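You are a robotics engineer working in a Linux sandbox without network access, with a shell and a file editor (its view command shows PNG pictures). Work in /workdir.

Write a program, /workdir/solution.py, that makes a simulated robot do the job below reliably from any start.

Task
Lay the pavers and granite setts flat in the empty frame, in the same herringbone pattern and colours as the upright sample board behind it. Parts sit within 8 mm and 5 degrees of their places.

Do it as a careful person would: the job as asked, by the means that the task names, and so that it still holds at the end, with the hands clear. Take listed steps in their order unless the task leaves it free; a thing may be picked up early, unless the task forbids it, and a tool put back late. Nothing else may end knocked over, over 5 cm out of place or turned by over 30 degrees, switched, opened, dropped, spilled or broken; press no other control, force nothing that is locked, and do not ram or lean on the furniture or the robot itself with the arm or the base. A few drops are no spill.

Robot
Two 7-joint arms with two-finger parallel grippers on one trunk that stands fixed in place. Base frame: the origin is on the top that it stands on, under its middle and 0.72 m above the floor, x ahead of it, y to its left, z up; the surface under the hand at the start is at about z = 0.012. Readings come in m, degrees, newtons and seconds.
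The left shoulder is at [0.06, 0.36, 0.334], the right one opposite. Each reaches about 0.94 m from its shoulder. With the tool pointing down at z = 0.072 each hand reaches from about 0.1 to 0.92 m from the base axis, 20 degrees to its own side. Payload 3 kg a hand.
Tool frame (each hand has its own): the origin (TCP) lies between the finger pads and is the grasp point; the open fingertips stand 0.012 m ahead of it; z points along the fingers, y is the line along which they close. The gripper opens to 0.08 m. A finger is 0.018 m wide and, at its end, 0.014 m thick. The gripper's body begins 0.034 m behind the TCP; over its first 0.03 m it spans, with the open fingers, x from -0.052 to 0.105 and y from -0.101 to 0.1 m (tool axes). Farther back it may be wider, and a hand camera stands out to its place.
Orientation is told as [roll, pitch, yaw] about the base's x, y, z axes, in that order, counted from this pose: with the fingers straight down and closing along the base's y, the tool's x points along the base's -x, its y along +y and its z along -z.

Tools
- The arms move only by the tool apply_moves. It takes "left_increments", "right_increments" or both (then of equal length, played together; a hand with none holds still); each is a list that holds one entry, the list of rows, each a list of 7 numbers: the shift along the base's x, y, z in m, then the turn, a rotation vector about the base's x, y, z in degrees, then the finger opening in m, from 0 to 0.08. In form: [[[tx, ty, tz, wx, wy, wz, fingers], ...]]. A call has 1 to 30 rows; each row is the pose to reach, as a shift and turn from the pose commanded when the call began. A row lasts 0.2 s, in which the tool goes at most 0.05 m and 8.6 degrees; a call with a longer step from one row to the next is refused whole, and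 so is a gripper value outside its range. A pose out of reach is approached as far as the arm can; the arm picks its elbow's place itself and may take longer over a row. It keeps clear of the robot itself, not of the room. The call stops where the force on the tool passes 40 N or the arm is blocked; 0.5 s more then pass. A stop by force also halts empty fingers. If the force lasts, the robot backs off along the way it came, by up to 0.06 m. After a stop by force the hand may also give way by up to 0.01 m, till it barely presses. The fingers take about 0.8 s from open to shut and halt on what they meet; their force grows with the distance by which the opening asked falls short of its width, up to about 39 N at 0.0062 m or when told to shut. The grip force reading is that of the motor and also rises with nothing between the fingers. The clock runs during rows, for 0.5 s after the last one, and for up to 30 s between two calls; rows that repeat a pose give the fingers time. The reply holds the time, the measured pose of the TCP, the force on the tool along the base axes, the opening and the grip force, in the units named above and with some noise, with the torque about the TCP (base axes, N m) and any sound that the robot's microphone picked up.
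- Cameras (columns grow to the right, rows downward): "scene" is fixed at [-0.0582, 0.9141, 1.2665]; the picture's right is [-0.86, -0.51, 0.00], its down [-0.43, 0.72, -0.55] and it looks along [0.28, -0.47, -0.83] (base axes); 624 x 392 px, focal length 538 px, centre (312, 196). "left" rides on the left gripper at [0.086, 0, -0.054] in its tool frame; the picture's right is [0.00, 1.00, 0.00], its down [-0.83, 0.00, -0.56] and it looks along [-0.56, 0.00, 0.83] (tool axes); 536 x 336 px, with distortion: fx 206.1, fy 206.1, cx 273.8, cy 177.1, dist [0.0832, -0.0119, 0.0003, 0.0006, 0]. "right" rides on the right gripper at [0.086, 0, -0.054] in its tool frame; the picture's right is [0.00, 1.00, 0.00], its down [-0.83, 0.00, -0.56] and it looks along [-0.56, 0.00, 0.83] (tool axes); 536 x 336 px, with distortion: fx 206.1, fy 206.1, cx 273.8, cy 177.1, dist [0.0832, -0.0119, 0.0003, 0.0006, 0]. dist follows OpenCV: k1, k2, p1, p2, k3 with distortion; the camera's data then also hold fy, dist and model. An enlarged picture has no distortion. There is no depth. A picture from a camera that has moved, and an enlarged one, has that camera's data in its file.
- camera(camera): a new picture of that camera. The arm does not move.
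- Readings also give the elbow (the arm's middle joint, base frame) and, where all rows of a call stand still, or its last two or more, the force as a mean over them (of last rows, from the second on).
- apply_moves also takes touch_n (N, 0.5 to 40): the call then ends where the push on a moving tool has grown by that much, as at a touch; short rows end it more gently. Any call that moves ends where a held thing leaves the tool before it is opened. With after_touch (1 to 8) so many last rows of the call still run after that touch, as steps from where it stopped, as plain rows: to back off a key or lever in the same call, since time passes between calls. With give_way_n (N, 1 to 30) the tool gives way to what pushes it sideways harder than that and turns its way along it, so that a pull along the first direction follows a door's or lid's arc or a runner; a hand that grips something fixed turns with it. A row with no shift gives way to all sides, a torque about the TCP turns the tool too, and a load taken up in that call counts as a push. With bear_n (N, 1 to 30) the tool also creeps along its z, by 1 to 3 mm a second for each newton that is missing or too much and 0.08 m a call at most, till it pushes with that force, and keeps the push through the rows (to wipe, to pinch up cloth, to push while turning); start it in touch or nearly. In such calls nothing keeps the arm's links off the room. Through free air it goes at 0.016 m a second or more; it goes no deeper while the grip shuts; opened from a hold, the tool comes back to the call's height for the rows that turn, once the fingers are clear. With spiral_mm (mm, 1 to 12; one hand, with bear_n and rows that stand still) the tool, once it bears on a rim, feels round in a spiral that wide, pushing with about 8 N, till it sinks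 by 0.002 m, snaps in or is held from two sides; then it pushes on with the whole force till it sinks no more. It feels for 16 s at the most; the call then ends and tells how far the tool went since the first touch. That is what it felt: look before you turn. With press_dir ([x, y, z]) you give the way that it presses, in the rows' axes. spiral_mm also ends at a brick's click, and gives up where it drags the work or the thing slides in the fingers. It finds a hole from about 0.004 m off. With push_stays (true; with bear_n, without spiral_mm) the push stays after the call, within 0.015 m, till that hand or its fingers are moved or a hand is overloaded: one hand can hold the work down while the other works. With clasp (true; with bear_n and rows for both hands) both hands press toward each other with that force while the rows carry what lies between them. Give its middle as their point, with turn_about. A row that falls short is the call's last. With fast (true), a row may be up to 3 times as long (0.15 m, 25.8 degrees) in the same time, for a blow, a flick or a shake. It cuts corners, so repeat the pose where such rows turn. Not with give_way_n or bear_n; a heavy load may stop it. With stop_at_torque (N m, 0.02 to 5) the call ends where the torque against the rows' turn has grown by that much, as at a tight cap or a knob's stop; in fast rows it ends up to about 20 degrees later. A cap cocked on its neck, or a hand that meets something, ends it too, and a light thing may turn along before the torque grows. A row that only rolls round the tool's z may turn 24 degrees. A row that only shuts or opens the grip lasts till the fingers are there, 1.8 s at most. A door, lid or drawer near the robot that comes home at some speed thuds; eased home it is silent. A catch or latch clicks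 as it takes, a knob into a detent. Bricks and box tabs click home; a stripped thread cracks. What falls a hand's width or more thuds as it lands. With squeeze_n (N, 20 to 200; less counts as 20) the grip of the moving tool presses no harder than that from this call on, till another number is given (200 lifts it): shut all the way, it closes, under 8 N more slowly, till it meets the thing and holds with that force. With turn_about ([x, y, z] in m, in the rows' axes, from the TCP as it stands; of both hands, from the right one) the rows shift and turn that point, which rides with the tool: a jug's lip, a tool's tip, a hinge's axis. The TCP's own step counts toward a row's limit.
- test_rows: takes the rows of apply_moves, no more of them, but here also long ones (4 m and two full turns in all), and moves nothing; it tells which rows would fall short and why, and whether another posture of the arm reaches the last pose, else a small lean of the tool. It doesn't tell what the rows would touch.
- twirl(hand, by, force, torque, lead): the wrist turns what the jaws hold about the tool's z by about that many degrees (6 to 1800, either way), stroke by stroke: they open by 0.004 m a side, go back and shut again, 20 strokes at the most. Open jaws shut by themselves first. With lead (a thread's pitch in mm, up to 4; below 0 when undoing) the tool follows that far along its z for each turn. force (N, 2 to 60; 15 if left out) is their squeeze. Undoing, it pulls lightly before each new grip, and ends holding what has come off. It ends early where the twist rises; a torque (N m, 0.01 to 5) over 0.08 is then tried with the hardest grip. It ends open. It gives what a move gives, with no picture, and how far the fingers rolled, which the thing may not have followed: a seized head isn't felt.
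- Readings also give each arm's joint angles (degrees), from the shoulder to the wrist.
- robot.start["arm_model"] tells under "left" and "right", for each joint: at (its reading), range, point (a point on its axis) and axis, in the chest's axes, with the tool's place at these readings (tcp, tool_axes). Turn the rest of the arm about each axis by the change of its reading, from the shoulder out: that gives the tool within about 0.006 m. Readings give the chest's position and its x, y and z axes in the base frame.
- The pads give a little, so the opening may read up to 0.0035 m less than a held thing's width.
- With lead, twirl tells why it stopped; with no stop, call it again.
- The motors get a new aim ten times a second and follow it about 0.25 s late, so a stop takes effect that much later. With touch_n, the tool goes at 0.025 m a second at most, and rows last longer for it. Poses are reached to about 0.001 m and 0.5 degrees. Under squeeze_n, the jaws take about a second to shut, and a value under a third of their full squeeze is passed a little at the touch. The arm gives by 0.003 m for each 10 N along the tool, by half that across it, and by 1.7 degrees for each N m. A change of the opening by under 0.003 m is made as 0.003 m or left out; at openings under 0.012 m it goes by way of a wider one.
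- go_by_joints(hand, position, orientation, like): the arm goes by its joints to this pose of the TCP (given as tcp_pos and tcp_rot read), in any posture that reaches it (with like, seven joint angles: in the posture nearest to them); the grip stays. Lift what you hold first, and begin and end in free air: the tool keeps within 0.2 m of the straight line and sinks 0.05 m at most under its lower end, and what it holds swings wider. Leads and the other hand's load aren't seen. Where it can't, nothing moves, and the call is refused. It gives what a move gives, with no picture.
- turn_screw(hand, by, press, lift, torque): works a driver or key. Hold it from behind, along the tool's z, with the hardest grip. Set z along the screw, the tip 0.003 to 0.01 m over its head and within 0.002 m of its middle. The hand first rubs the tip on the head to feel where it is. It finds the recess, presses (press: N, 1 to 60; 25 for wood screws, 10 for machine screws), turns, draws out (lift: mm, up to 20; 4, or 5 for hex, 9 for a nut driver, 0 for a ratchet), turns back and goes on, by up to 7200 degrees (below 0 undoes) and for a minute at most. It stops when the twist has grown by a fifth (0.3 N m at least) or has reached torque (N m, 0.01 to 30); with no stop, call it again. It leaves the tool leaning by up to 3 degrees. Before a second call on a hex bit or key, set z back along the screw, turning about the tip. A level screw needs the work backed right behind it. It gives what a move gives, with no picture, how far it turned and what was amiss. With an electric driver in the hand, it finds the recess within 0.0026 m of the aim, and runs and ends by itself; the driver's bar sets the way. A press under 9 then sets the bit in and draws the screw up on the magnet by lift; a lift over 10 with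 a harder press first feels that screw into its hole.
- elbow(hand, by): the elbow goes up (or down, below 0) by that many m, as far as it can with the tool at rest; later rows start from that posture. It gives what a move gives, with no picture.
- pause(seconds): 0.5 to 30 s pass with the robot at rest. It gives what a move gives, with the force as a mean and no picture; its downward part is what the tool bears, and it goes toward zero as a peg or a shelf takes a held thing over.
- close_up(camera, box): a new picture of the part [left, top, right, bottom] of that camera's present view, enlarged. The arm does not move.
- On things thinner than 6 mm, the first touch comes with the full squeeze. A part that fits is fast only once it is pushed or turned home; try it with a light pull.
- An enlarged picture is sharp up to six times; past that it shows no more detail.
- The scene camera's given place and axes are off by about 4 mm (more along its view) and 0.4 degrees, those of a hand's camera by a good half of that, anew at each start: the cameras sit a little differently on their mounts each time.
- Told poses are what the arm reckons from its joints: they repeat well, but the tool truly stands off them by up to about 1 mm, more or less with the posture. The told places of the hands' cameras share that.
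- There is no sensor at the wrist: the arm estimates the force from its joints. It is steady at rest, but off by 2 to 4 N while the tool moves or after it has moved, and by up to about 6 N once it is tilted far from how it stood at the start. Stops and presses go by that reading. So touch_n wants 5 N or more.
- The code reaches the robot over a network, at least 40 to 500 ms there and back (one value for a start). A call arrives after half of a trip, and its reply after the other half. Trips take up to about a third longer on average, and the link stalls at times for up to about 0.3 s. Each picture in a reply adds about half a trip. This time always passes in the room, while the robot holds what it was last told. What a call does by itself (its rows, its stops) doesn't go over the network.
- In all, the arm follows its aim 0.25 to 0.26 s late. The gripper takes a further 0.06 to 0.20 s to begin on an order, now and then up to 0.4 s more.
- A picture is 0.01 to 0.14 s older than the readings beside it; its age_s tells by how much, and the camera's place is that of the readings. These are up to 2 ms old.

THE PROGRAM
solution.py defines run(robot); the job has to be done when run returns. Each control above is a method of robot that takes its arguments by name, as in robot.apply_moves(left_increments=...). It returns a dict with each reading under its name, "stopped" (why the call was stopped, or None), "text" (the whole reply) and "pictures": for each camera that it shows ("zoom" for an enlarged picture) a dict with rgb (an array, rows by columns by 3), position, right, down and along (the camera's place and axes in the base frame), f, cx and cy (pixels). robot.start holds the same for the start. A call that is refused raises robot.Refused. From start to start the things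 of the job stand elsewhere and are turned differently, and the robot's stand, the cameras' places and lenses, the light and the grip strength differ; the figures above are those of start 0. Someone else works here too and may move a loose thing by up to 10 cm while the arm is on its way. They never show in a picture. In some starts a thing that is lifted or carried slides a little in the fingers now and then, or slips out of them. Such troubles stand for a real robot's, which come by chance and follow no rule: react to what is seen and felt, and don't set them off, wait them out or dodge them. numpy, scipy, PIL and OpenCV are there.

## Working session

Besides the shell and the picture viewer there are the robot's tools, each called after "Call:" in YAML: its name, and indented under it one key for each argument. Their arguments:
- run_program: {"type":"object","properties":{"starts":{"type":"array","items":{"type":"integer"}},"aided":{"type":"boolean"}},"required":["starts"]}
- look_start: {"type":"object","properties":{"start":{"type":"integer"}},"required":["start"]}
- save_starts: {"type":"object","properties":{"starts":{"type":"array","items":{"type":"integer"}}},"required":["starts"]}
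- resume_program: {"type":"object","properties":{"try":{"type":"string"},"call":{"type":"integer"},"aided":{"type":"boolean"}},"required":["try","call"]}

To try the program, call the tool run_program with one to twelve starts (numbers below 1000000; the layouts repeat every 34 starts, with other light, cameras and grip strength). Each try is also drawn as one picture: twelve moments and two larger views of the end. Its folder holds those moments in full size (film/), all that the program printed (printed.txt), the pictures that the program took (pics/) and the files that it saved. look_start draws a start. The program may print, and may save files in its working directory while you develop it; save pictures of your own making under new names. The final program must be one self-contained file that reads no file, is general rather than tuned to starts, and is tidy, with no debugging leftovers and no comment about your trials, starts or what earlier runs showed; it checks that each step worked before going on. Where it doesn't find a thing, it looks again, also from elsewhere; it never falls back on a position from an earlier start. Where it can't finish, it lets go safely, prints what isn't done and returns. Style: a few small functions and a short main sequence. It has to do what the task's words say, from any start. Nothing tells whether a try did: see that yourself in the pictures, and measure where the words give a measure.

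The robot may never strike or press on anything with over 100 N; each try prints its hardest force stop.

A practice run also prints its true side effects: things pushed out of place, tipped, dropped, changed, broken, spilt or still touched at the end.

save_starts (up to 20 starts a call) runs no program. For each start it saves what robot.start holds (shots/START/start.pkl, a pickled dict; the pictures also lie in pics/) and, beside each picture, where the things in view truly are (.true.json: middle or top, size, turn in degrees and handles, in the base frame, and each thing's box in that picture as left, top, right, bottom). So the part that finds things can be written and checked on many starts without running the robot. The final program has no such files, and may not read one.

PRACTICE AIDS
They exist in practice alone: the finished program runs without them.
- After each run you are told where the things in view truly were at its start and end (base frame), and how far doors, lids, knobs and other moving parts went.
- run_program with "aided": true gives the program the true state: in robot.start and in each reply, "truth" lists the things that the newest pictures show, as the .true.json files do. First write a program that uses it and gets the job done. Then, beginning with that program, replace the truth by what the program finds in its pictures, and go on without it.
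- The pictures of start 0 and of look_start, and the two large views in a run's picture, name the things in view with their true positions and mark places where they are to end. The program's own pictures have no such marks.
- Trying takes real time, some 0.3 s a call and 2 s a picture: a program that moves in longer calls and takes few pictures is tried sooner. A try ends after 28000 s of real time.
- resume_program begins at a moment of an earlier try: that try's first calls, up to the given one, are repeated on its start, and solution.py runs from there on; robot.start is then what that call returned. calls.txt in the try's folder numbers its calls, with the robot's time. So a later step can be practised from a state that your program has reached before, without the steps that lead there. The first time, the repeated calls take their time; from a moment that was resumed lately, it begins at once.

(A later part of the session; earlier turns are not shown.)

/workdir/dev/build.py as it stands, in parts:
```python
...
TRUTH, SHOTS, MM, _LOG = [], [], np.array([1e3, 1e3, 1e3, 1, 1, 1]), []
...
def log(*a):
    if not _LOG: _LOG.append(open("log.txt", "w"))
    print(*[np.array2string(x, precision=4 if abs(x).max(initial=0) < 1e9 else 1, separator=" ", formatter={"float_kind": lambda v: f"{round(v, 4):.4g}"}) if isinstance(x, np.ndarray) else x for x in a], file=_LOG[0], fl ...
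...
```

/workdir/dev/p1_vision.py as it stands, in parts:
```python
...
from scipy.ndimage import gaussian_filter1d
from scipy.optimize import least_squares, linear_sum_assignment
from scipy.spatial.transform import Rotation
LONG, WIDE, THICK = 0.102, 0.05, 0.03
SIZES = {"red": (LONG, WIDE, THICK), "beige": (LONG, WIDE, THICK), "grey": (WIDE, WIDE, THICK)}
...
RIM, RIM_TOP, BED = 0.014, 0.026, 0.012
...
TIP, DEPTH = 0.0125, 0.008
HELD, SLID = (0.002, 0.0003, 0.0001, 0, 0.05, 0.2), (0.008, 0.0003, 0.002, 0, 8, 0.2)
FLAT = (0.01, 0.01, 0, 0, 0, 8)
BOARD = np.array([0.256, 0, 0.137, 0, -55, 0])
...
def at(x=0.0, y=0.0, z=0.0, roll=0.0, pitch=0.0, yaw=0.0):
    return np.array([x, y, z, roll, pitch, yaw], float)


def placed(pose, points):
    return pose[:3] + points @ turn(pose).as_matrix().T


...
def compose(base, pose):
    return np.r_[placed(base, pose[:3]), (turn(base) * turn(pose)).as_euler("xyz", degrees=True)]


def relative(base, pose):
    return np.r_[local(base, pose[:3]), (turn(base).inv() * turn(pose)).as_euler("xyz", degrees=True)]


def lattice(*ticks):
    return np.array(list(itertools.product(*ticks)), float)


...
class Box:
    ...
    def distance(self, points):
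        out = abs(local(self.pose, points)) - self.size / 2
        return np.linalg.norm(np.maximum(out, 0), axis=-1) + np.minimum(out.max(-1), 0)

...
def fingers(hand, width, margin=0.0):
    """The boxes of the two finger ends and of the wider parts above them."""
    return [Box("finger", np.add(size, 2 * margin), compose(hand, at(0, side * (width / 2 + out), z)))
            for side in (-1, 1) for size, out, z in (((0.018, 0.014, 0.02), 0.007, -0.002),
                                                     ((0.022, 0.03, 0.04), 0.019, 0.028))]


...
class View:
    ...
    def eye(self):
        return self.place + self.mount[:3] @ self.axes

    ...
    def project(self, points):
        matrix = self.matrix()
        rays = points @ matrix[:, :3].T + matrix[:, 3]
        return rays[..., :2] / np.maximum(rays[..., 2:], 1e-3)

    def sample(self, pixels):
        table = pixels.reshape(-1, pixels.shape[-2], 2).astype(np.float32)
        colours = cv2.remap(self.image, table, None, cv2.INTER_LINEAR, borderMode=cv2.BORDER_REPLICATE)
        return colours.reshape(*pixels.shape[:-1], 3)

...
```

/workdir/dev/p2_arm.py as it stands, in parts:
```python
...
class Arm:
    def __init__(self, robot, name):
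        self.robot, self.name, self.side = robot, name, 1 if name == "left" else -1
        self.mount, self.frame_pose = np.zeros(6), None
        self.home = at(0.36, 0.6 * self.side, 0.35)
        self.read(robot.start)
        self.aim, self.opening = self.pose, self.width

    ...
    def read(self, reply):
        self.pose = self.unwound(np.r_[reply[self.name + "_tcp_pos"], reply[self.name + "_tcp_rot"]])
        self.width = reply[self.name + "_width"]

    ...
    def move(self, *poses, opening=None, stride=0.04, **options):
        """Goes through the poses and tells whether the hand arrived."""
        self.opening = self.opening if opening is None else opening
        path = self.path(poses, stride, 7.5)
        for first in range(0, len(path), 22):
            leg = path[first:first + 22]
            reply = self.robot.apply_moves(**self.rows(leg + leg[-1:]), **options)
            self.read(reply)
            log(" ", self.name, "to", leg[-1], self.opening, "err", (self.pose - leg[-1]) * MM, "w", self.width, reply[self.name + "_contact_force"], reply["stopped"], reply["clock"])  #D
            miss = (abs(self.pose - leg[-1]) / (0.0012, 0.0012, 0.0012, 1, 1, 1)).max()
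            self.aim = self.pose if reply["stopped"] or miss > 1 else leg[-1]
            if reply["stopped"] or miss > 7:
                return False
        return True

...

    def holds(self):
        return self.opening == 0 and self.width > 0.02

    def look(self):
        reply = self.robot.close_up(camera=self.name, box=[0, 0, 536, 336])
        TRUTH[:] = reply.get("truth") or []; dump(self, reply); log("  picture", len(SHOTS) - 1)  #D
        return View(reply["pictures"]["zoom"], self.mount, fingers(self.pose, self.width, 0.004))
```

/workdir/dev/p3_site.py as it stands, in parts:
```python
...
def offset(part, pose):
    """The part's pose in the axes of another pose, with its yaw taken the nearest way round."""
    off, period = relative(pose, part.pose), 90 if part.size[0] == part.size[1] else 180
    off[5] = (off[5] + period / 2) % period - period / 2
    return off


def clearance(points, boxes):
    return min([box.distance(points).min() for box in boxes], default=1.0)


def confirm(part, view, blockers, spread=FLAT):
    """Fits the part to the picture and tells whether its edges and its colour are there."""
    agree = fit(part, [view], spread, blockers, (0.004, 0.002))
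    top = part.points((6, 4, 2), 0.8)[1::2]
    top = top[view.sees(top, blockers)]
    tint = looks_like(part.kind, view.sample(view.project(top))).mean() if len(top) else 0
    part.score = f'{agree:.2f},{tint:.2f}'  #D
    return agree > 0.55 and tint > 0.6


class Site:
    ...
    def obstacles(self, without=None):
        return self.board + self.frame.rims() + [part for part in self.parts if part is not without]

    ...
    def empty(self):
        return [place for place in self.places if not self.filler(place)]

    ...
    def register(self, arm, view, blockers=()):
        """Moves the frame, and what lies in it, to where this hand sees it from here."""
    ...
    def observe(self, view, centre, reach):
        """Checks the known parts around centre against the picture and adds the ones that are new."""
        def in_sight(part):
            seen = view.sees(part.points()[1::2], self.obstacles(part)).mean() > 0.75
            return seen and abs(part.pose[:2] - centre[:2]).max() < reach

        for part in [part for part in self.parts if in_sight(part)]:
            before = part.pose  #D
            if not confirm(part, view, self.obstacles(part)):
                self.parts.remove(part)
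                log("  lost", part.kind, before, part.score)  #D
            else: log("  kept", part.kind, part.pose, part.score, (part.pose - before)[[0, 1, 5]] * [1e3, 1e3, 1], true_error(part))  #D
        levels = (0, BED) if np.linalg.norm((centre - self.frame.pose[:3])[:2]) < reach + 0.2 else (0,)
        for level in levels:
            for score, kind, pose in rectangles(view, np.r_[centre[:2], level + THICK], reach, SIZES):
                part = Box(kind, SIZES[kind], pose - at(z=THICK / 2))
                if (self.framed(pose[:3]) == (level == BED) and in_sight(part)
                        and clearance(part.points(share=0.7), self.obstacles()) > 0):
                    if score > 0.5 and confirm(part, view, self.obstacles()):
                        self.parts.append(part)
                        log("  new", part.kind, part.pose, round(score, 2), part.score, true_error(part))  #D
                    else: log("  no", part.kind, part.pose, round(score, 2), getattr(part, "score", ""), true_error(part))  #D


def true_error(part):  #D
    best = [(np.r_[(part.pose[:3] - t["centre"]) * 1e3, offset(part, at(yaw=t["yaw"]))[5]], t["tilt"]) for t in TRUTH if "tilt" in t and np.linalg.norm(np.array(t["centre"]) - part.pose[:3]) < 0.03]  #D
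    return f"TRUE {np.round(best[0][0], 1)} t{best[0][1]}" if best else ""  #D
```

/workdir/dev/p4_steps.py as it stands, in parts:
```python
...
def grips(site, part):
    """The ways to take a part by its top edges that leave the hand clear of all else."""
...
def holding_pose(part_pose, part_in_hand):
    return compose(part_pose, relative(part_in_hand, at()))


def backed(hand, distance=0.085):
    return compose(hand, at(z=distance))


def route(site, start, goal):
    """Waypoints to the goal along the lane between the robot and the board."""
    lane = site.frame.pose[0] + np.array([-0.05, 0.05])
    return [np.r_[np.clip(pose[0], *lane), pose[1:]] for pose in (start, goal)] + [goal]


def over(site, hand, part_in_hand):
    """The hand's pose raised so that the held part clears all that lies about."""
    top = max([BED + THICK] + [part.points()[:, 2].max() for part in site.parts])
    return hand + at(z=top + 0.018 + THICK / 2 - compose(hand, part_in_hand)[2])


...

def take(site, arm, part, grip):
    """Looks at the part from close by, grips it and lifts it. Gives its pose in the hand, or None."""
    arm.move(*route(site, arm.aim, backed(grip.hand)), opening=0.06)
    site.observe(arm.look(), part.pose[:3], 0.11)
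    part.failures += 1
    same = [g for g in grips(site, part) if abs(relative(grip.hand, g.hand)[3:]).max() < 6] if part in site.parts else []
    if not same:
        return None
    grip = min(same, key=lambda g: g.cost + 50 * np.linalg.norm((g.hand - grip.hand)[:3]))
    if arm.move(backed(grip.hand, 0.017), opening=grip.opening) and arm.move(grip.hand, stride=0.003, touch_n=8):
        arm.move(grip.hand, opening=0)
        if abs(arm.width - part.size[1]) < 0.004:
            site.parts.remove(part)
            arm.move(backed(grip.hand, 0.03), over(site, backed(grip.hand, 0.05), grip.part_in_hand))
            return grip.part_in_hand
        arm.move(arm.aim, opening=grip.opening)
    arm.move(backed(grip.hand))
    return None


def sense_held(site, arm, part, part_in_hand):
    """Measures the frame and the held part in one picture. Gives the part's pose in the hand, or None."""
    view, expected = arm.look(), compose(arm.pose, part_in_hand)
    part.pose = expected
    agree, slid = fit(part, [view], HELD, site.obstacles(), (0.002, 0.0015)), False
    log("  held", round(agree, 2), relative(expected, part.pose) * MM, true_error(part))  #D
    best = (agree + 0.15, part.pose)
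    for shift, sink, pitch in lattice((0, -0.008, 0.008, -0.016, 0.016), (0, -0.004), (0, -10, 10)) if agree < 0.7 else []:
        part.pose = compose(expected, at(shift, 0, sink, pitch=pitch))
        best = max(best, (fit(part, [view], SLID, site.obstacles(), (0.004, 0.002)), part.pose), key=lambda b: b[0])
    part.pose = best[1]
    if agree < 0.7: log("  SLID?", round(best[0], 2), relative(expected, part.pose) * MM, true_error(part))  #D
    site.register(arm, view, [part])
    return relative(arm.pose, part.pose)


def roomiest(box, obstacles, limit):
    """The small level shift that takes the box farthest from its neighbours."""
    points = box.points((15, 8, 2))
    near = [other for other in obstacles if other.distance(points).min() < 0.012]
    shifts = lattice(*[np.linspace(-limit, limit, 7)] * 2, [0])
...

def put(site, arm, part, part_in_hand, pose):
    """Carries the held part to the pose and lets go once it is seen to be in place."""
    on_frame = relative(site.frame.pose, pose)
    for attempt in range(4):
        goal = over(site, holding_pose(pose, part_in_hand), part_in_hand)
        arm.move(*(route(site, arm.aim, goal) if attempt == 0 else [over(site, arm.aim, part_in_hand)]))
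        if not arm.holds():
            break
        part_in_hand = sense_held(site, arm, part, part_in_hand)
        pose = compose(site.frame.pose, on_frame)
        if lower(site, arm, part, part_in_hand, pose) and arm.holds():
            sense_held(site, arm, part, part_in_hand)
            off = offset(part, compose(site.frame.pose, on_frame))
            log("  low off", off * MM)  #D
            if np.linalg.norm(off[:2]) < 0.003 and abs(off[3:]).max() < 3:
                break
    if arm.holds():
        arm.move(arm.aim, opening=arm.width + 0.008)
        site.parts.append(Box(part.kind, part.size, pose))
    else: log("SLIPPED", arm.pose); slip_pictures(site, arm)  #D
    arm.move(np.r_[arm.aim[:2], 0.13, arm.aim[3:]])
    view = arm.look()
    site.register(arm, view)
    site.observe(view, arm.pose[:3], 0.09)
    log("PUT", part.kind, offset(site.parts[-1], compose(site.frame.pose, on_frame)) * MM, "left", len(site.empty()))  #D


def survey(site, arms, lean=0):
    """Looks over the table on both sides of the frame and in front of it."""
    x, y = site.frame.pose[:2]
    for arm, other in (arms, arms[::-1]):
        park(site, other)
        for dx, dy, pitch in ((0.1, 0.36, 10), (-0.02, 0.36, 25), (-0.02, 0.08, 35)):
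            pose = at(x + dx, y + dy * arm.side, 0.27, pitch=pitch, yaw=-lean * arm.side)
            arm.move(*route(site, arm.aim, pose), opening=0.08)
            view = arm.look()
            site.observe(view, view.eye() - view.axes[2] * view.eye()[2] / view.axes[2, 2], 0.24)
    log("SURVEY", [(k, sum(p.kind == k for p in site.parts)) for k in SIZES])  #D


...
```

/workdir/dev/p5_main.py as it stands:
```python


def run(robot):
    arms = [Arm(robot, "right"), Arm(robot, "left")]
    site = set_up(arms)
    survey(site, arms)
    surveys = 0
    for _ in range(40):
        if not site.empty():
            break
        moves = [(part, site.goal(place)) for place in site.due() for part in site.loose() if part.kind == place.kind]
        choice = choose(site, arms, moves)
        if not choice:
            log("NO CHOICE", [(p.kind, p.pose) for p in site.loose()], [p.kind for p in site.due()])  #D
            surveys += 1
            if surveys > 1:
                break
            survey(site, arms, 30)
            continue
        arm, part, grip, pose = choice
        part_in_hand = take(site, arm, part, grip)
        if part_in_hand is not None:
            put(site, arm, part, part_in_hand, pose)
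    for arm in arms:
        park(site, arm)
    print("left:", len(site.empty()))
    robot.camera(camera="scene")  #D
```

```bash
cd /workdir && cp -r dev dev_v1 && python3 - <<'E'
import re
p='dev/p1_vision.py'; s=open(p).read()
s=s.replace("from scipy.optimize import least_squares, linear_sum_assignment","from scipy.optimize import least_squares, linear_sum_assignment, minimize")
s=s.replace("HELD, SLID = (0.002, 0.0003, 0.0001, 0, 0.05, 0.2), (0.008, 0.0003, 0.002, 0, 8, 0.2)\n","")
s+='''

def grain(view, size, pose):
    """The fine mottling that the picture shows on the top of a part at this pose."""
    x, y = np.meshgrid(*[np.arange(0.004, side - 0.004, 0.001) - side / 2 for side in size[:2]])
    light = view.sample(view.project(placed(pose, np.dstack([x, y, 0 * x + size[2] / 2]))))[..., 0]
    fine = cv2.GaussianBlur(light, (0, 0), 0.8) - cv2.GaussianBlur(light, (0, 0), 3)
    fine = np.tanh(fine / (2 * np.median(abs(fine)) + 1e-6))
    return fine / (np.linalg.norm(fine) + 1e-6)


def follow(view, size, pose, known_grain):
    """Finds where a part with this grain has slid to between the jaws. Gives its pose and how well it matches."""
    def slid(step):
        return compose(pose, at(step[0] / 1000, 0, step[1] / 1000, pitch=step[2]))

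    def mismatch(step):
        return -(grain(view, size, slid(step)) * known_grain).sum() + 0.004 * np.linalg.norm(step)

    rough = min(lattice(np.arange(-7.5, 8, 1.5), np.arange(-7.5, 2, 1.5), np.arange(-20, 21, 2.5)), key=mismatch)
    best = minimize(mismatch, rough, method="Nelder-Mead",
                    options={"initial_simplex": rough + np.eye(4, 3), "xatol": 0.05, "fatol": 0.001})
    return slid(best.x), -best.fun
'''
open(p,'w').write(s)
p='dev/p2_arm.py'; s=open(p).read()
s=s.replace("self.opening = self.opening if opening is None else opening","self.opening = self.opening if opening is None else min(opening, 0.08)")
s=s.replace("self.aim, self.opening = self.pose, self.width","self.aim, self.opening = self.pose, 0.08")
s=s.replace('''    def holds(self):
        return self.opening == 0 and self.width > 0.02
''','''    def holds(self, part):
        return self.opening == 0 and abs(self.width - part.size[1]) < 0.004
''')
open(p,'w').write(s)
p='dev/p4_steps.py'; s=open(p).read()
a=s.index('def take('); b=s.index('def survey(')
s=s[:a]+'''def take(site, arm, part, grip):
    """Looks at the part from close by, grips it and lifts it. Gives its pose in the hand and its grain, or None."""
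    arm.move(*route(site, arm.aim, backed(grip.hand)), opening=0.06)
    site.observe(arm.look(), part.pose[:3], 0.11)
    part.failures += 1
    same = [g for g in grips(site, part) if abs(relative(grip.hand, g.hand)[3:]).max() < 6] if part in site.parts else []
    if not same:
        return None
    grip = min(same, key=lambda g: g.cost + 50 * np.linalg.norm((g.hand - grip.hand)[:3]))
    if arm.move(backed(grip.hand, 0.017), opening=grip.opening) and arm.move(grip.hand, stride=0.003, touch_n=8):
        arm.move(grip.hand, opening=0)
        if arm.holds(part):
            part_in_hand = grip.part_in_hand  #D
            view, part.pose = arm.look(), compose(arm.pose, grip.part_in_hand)
            log("  gripped", true_error(part))  #D
            site.parts.remove(part)
            load = grip.part_in_hand, grain(view, part.size, part.pose)
            arm.move(backed(grip.hand, 0.03), over(site, backed(grip.hand, 0.05), grip.part_in_hand))
            return load
        arm.move(arm.aim, opening=grip.opening)
    arm.move(backed(grip.hand))
    return None


def roomiest(box, obstacles, limit):
    """The small level shift that takes the box well clear of its neighbours."""
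    points = box.points((15, 8, 2))
    near = [other for other in obstacles if other.distance(points).min() < 2 * limit]
    shifts = lattice(*[np.linspace(-limit, limit, 17)] * 2, [0])
    return at(*min(shifts, key=lambda s: s @ s * 200 + sum(np.exp(-o.distance(points + s).min() / 0.001) for o in near)))


def lower(site, arm, part, part_in_hand, pose):
    """Lowers the part beside its neighbours and slides it up to them, as deep as the fingers allow."""
    hand, box = holding_pose(pose, part_in_hand), Box(part.kind, part.size, pose)
    tips = np.concatenate([tip.points((7, 7, 2)) for width in (0.05, 0.06) for tip in fingers(hand, width)[::2]])
    rise = next((z for z in np.arange(0.001, 0.03, 0.0005) if clearance(tips + [0, 0, z], site.obstacles()) > 0.0015), 0.03)
    aside, above_rim = roomiest(box, site.parts, 0.008), at(z=max(RIM_TOP + 0.003 - BED, rise))
    log("  lower", aside[:2] * 1e3, rise)  #D
    return (arm.move(over(site, hand, part_in_hand) + aside, hand + aside + at(z=THICK + 0.005)) and
            arm.move(hand + aside + above_rim, hand + above_rim, hand + at(z=rise), stride=0.0035, touch_n=12))


def slip_pictures(site, arm):  #D
    p = arm.aim.copy()  #D
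    arm.move(np.r_[p[:2], 0.15, p[3:]], opening=0.08)  #D
    for dx, dy, yaw in ((0.02, 0, 0), (-0.05, 0, 0), (0, 0, -90)):  #D
        arm.move(at(min(p[0] + dx, 0.5), p[1] + dy, 0.15, yaw=yaw * arm.side)); arm.look()  #D
    log("SLIPTRUTH", [(t["name"], t["centre"], t["yaw"], t["tilt"]) for t in TRUTH if "tilt" in t and np.linalg.norm(np.array(t["centre"][:2]) - p[:2]) < 0.13 and (t["tilt"] or all(np.linalg.norm(b.pose[:3] - t["centre"]) > 0.01 for b in site.parts))])  #D
    for t in TRUTH:  #D
        if "tilt" in t and t["tilt"] < 4 and np.linalg.norm(np.array(t["centre"][:2]) - p[:2]) < 0.13 and all(np.linalg.norm(b.pose[:3] - t["centre"]) > 0.01 for b in site.parts):  #D
            k = {"r": "red", "b": "beige", "g": "grey"}[t["name"][0]]; site.parts.append(Box(k, SIZES[k], at(*t["centre"], yaw=t["yaw"])))  #D


def put(site, arm, part, load, pose):
    """Carries the held part to the pose and lets go there."""
    on_frame, (part_in_hand, known_grain) = relative(site.frame.pose, pose), load
    lowered = False
    for attempt in range(3):
        goal = over(site, holding_pose(pose, part_in_hand), part_in_hand)
        if arm.holds(part):
            arm.move(*(route(site, arm.aim, goal) if attempt == 0 else [over(site, arm.aim, part_in_hand)]))
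        if not arm.holds(part):
            break
        view = arm.look()
        part.pose, match = follow(view, part.size, compose(arm.pose, load[0]), known_grain)
        log("  held", round(match, 2), relative(compose(arm.pose, load[0]), part.pose) * MM, true_error(part))  #D
        part_in_hand = relative(arm.pose, part.pose)
        site.register(arm, view, [part])
        pose = compose(site.frame.pose, on_frame)
        lowered = lower(site, arm, part, part_in_hand, pose)
        if lowered:
            break
    if arm.holds(part):
        if not lowered: raise SystemExit("not lowered")  #D
        arm.move(arm.aim, opening=arm.width + 0.008)
        site.parts.append(Box(part.kind, part.size, pose))
    else: log("SLIPPED", arm.pose); slip_pictures(site, arm)  #D
    arm.move(np.r_[arm.aim[:2], 0.13, arm.aim[3:]])
    view = arm.look()
    site.register(arm, view)
    site.observe(view, arm.pose[:3], 0.09)
    log("PUT", part.kind, offset(site.parts[-1], compose(site.frame.pose, on_frame)) * MM, "left", len(site.empty()))  #D


'''+s[b:]
open(p,'w').write(s)
p='dev/p3_site.py'; s=open(p).read()
s=s.replace("    return agree > 0.55 and tint > 0.6","    return agree > 0.35 and tint > 0.6")
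s=s.replace("if score > 0.5 and confirm(","if score > 0.55 and confirm(")
open(p,'w').write(s)
p='dev/p5_main.py'; s=open(p).read()
s=s.replace('def run(robot):','def run(robot):\n    try: main(robot)\n    except (Exception, SystemExit):\n        import traceback; log("CRASH", traceback.format_exc())\n\n\ndef main(robot):')
s=s.replace("part_in_hand = take(","load = take(").replace("if part_in_hand is not None:","if load:").replace("put(site, arm, part, part_in_hand, pose)","put(site, arm, part, load, pose)")
open(p,'w').write(s)
E
python3 dev/build.py && python3 -c "import solution"
```

```text
754 lines
```

Call:
run_program:
  starts: [3,5,7,9,11,12]
  aided: true

```text
start 3: the program ran to its end; ended at 278 s after 158 calls; force stops 0; side effects: wj beige is still touched; picture: runs/010_start3/film.png
truly, at the start (base frame, m): granite sett middle [0.236, 0.082, 0.015], turned -78.0 degrees; beige paver middle [0.562, -0.423, 0.015], turned 12.0 degrees; beige paver middle [0.541, -0.195, 0.015], turned 1.0 degrees; granite sett middle [0.254, 0.01, 0.015], turned -93.0 degrees; red paver middle [0.412, 0.402, 0.015], turned -8.0 degrees; red paver middle [0.572, 0.507, 0.015], turned 29.0 degrees; red paver middle [0.359, 0.3, 0.015], turned 9.0 degrees; red paver middle [0.377, -0.232, 0.015], turned 7.0 degrees; granite sett middle [0.23, 0.166, 0.015], turned -117.0 degrees; beige paver middle [0.404, 0.53, 0.015], turned 6.0 degrees; beige paver middle [0.634, 0.324, 0.015], turned -36.0 degrees; beige paver middle [0.561, -0.305, 0.015], turned -19.0 degrees; granite sett middle [0.21, -0.092, 0.015], turned -118.0 degrees; granite sett middle [0.232, 0.316, 0.015], turned 163.0 degrees; red paver middle [0.349, -0.395, 0.015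], turned 6.0 degrees; red paver middle [0.364, -0.309, 0.015], turned 7.0 degrees
truly, at the end (base frame, m): granite sett middle [0.503, 0.206, 0.027], turned 180.0 degrees; beige paver middle [0.426, 0.207, 0.027], turned 0.0 degrees; beige paver middle [0.457, 0.139, 0.027], turned 15.0 degrees; granite sett middle [0.254, 0.01, 0.015], turned -93.0 degrees; red paver middle [0.412, 0.402, 0.015], turned -8.0 degrees; red paver middle [0.572, 0.507, 0.015], turned 29.0 degrees; red paver middle [0.359, 0.3, 0.015], turned 9.0 degrees; granite sett middle [0.23, 0.166, 0.015], turned -117.0 degrees; beige paver middle [0.404, 0.53, 0.015], turned 6.0 degrees; beige paver middle [0.634, 0.324, 0.015], turned -36.0 degrees; beige paver middle [0.478, 0.149, 0.057], turned 0.0 degrees; granite sett middle [0.21, -0.086, 0.015], turned -101.0 degrees; granite sett middle [0.232, 0.316, 0.015], turned 163.0 degrees; red paver middle [0.349, -0.395, 0.015], turned 6.0 degrees

start 5: the program ran to its end; ended at 775 s after 435 calls; force stops 1, the hardest at 40 N; side effects: wj red is still touched; picture: runs/010_start5/film.png
truly, at the start (base frame, m): granite sett middle [0.271, 0.037, 0.015], turned -60.0 degrees; beige paver middle [0.56, -0.48, 0.015], turned -22.0 degrees; beige paver middle [0.584, -0.271, 0.015], turned 17.0 degrees; granite sett middle [0.242, -0.045, 0.015], turned -114.0 degrees; red paver middle [0.376, 0.355, 0.015], turned 9.0 degrees; red paver middle [0.596, 0.427, 0.015], turned -100.0 degrees; red paver middle [0.345, 0.257, 0.015], turned -10.0 degrees; red paver middle [0.384, -0.27, 0.015], turned -4.0 degrees; granite sett middle [0.267, 0.135, 0.015], turned 104.0 degrees; beige paver middle [0.324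, 0.469, 0.015], turned 31.0 degrees; beige paver middle [0.558, 0.257, 0.015], turned 26.0 degrees; beige paver middle [0.6, -0.358, 0.015], turned -9.0 degrees; granite sett middle [0.249, -0.122, 0.015], turned -91.0 degrees; granite sett middle [0.148, 0.196, 0.015], turned 107.0 degrees; red paver middle [0.328, -0.451, 0.015], turned -27.0 degrees; red paver middle [0.359, -0.355, 0.015], turned -7.0 degrees
truly, at the end (base frame, m): granite sett middle [0.35, 0.053, 0.027], turned -90.0 degrees; beige paver middle [0.372, 0.002, 0.027], turned -1.0 degrees; beige paver middle [0.426, 0.155, 0.027], turned 0.0 degrees; granite sett middle [0.504, -0.156, 0.027], turned -91.0 degrees; red paver middle [0.35, 0.13, 0.027], turned -90.0 degrees; red paver middle [0.503, -0.024, 0.027], turned -90.0 degrees; red paver middle [0.401, 0.078, 0.027], turned -90.0 degrees; red paver middle [0.452, 0.027, 0.027], turned 90.0 degrees; granite sett middle [0.453, -0.156, 0.027], turned 88.0 degrees; beige paver middle [0.426, -0.049, 0.027], turned 179.0 degrees; beige paver middle [0.477, -0.102, 0.027], turned 1.0 degrees; beige paver middle [0.477, 0.104, 0.027], turned 0.0 degrees; granite sett middle [0.503, 0.052, 0.027], turned -90.0 degrees; granite sett middle [0.275, 0.202, 0.015], turned 66.0 degrees; red paver middle [0.393, -0.135, 0.057], turned 90.0 degrees; red paver middle [0.383, -0.129, 0.027], turned 95.0 degrees

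start 7: the program ran to its end; ended at 668 s after 390 calls; force stops 0; side effects: none; picture: runs/010_start7/film.png
truly, at the start (base frame, m): granite sett middle [0.245, 0.084, 0.015], turned -102.0 degrees; beige paver middle [0.596, -0.4, 0.015], turned -1.0 degrees; beige paver middle [0.547, -0.216, 0.015], turned 1.0 degrees; granite sett middle [0.243, 0.009, 0.015], turned -78.0 degrees; red paver middle [0.448, 0.398, 0.015], turned 2.0 degrees; red paver middle [0.611, 0.51, 0.015], turned 35.0 degrees; red paver middle [0.378, 0.308, 0.015], turned 1.0 degrees; red paver middle [0.424, -0.222, 0.015], turned -12.0 degrees; granite sett middle [0.168, 0.073, 0.015], turned -88.0 degrees; beige paver middle [0.33, 0.428, 0.015], turned -91.0 degrees; beige paver middle [0.599, 0.337, 0.015], turned -27.0 degrees; beige paver middle [0.571, -0.322, 0.015], turned 1.0 degrees; granite sett middle [0.226, -0.068, 0.015], turned -91.0 degrees; granite sett middle [0.191, 0.17, 0.015], turned -111.0 degrees; red paver middle [0.347, -0.423, 0.015], turned 24.0 degrees; red paver middle [0.401, -0.318, 0.015], turned -17.0 degrees
truly, at the end (base frame, m): granite sett middle [0.503, 0.206, 0.027], turned 180.0 degrees; beige paver middle [0.425, 0.0, 0.027], turned 0.0 degrees; beige paver middle [0.477, 0.155, 0.027], turned 1.0 degrees; granite sett middle [0.349, -0.103, 0.027], turned 2.0 degrees; red paver middle [0.504, 0.026, 0.027], turned -90.0 degrees; red paver middle [0.452, 0.077, 0.027], turned 90.0 degrees; red paver middle [0.401, -0.077, 0.027], turned -89.0 degrees; red paver middle [0.4, 0.129, 0.027], turned 91.0 degrees; granite sett middle [0.504, -0.104, 0.027], turned -180.0 degrees; beige paver middle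 [0.478, -0.052, 0.027], turned -1.0 degrees; beige paver middle [0.425, 0.206, 0.027], turned 0.0 degrees; beige paver middle [0.374, 0.052, 0.027], turned 0.0 degrees; granite sett middle [0.35, 0.102, 0.027], turned 0.0 degrees; granite sett middle [0.504, 0.103, 0.027], turned 180.0 degrees; red paver middle [0.348, -0.027, 0.027], turned 91.0 degrees; red paver middle [0.349, 0.18, 0.027], turned 90.0 degrees
left: 0

start 9: the program ran to its end; ended at 398 s after 250 calls; force stops 0; side effects: none; picture: runs/010_start9/film.png
truly, at the start (base frame, m): granite sett middle [0.252, 0.095, 0.015], turned -73.0 degrees; beige paver middle [0.546, -0.416, 0.015], turned -25.0 degrees; beige paver middle [0.601, -0.189, 0.015], turned -18.0 degrees; granite sett middle [0.259, 0.007, 0.015], turned -73.0 degrees; red paver middle [0.318, 0.406, 0.015], turned 11.0 degrees; red paver middle [0.677, 0.429, 0.015], turned -34.0 degrees; red paver middle [0.373, 0.305, 0.015], turned 25.0 degrees; red paver middle [0.396, -0.219, 0.015], turned 7.0 degrees; granite sett middle [0.257, 0.169, 0.015], turned -96.0 degrees; beige paver middle [0.45, 0.507, 0.015], turned -25.0 degrees; beige paver middle [0.522, 0.363, 0.015], turned 100.0 degrees; beige paver middle [0.541, -0.276, 0.015], turned -3.0 degrees; granite sett middle [0.17, 0.038, 0.015], turned -123.0 degrees; granite sett middle [0.172, 0.186, 0.015], turned 166.0 degrees; red paver middle [0.346, -0.419, 0.015], turned 16.0 degrees; red paver middle [0.354, -0.323, 0.015], turned 12.0 degrees
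truly, at the end (base frame, m): granite sett middle [0.504, 0.102, 0.027], turned -90.0 degrees; beige paver middle [0.425, 0.0, 0.027], turned 1.0 degrees; beige paver middle [0.601, -0.189, 0.015], turned -18.0 degrees; granite sett middle [0.259, 0.007, 0.015], turned -73.0 degrees; red paver middle [0.318, 0.406, 0.015], turned 11.0 degrees; red paver middle [0.502, 0.024, 0.027], turned -90.0 degrees; red paver middle [0.373, 0.305, 0.015], turned 25.0 degrees; red paver middle [0.451, 0.077, 0.027], turned 91.0 degrees; granite sett middle [0.257, 0.169, 0.015], turned -96.0 degrees; beige paver middle [0.375, 0.051, 0.027], turned 0.0 degrees; beige paver middle [0.426, 0.206, 0.027], turned 180.0 degrees; beige paver middle [0.477, 0.154, 0.027], turned 0.0 degrees; granite sett middle [0.17, 0.038, 0.015], turned -123.0 degrees; granite sett middle [0.349, 0.104, 0.027], turned 90.0 degrees; red paver middle [0.4, 0.13, 0.027], turned 89.0 degrees; red paver middle [0.349, 0.18, 0.027], turned 90.0 degrees
left: 6

start 11: the program ran to its end; ended at 616 s after 386 calls; force stops 0; side effects: none; picture: runs/010_start11/film.png
truly, at the start (base frame, m): granite sett middle [0.235, 0.092, 0.015], turned -101.0 degrees; beige paver middle [0.558, -0.405, 0.015], turned -18.0 degrees; beige paver middle [0.543, -0.189, 0.015], turned 0.0 degrees; granite sett middle [0.265, -0.009, 0.015], turned 50.0 degrees; red paver middle [0.43, 0.399, 0.015], turned 0.0 degrees; red paver middle [0.549, 0.491, 0.015], turned -1.0 degrees; red paver middle [0.411, 0.308, 0.015], turned 32.0 degrees; red paver middle [0.348, -0.192, 0.015], turned 0.0 degrees; granite sett middle [0.272, 0.17, 0.015], turned -113.0 degrees; beige paver middle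 [0.286, 0.453, 0.015], turned -53.0 degrees; beige paver middle [0.625, 0.334, 0.015], turned -33.0 degrees; beige paver middle [0.596, -0.282, 0.015], turned 12.0 degrees; granite sett middle [0.274, -0.109, 0.015], turned -12.0 degrees; granite sett middle [0.182, 0.189, 0.015], turned -85.0 degrees; red paver middle [0.411, -0.414, 0.015], turned -24.0 degrees; red paver middle [0.39, -0.307, 0.015], turned -3.0 degrees
truly, at the end (base frame, m): granite sett middle [0.503, 0.103, 0.027], turned -179.0 degrees; beige paver middle [0.426, 0.206, 0.027], turned 0.0 degrees; beige paver middle [0.478, 0.156, 0.027], turned 0.0 degrees; granite sett middle [0.453, -0.105, 0.027], turned -1.0 degrees; red paver middle [0.401, 0.129, 0.027], turned -90.0 degrees; red paver middle [0.504, 0.025, 0.027], turned -90.0 degrees; red paver middle [0.35, 0.181, 0.027], turned 90.0 degrees; red paver middle [0.35, -0.027, 0.027], turned -90.0 degrees; granite sett middle [0.349, -0.104, 0.027], turned -91.0 degrees; beige paver middle [0.426, 0.0, 0.027], turned 0.0 degrees; beige paver middle [0.375, 0.052, 0.027], turned 0.0 degrees; beige paver middle [0.477, -0.052, 0.027], turned 0.0 degrees; granite sett middle [0.349, 0.104, 0.027], turned 0.0 degrees; granite sett middle [0.503, -0.103, 0.027], turned 179.0 degrees; red paver middle [0.4, -0.079, 0.027], turned 90.0 degrees; red paver middle [0.452, 0.077, 0.027], turned 90.0 degrees
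left: 0

start 12: the program ran to its end; ended at 276 s after 175 calls; force stops 0; side effects: wj grey is still touched; picture: runs/010_start12/film.png
truly, at the start (base frame, m): granite sett middle [0.21, 0.097, 0.015], turned -84.0 degrees; beige paver middle [0.563, -0.4, 0.015], turned 7.0 degrees; beige paver middle [0.569, -0.19, 0.015], turned 7.0 degrees; granite sett middle [0.215, 0.009, 0.015], turned -112.0 degrees; red paver middle [0.5, 0.407, 0.015], turned 10.0 degrees; red paver middle [0.643, 0.502, 0.015], turned -29.0 degrees; red paver middle [0.37, 0.283, 0.015], turned 14.0 degrees; red paver middle [0.38, -0.199, 0.015], turned -7.0 degrees; granite sett middle [0.222, 0.178, 0.015], turned -94.0 degrees; beige paver middle [0.291, 0.417, 0.015], turned 23.0 degrees; beige paver middle [0.589, 0.308, 0.015], turned -12.0 degrees; beige paver middle [0.545, -0.324, 0.015], turned 1.0 degrees; granite sett middle [0.232, -0.076, 0.015], turned -105.0 degrees; granite sett middle [0.231, 0.278, 0.015], turned -87.0 degrees; red paver middle [0.423, -0.389, 0.015], turned 10.0 degrees; red paver middle [0.403, -0.301, 0.015], turned -4.0 degrees
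truly, at the end (base frame, m): granite sett middle [0.504, 0.205, 0.027], turned 180.0 degrees; beige paver middle [0.463, -0.19, 0.033], turned -45.0 degrees; beige paver middle [0.476, 0.153, 0.027], turned 2.0 degrees; granite sett middle [0.215, 0.009, 0.015], turned -112.0 degrees; red paver middle [0.5, 0.407, 0.015], turned 10.0 degrees; red paver middle [0.509, 0.287, 0.029], turned -47.0 degrees; red paver middle [0.37, 0.283, 0.015], turned 14.0 degrees; granite sett middle [0.508, 0.209, 0.057], turned -180.0 degrees; beige paver middle [0.291, 0.417, 0.015], turned 23.0 degrees; beige paver middle [0.589, 0.308, 0.015], turned -12.0 degrees; beige paver middle [0.425, 0.203, 0.027], turned 0.0 degrees; granite sett middle [0.502, 0.101, 0.027], turned -1.0 degrees; granite sett middle [0.231, 0.278, 0.015], turned -87.0 degrees; red paver middle [0.423, -0.389, 0.015], turned 10.0 degrees; granite sett middle [0.275, -0.173, 0.015], turned -77.0 degrees
```

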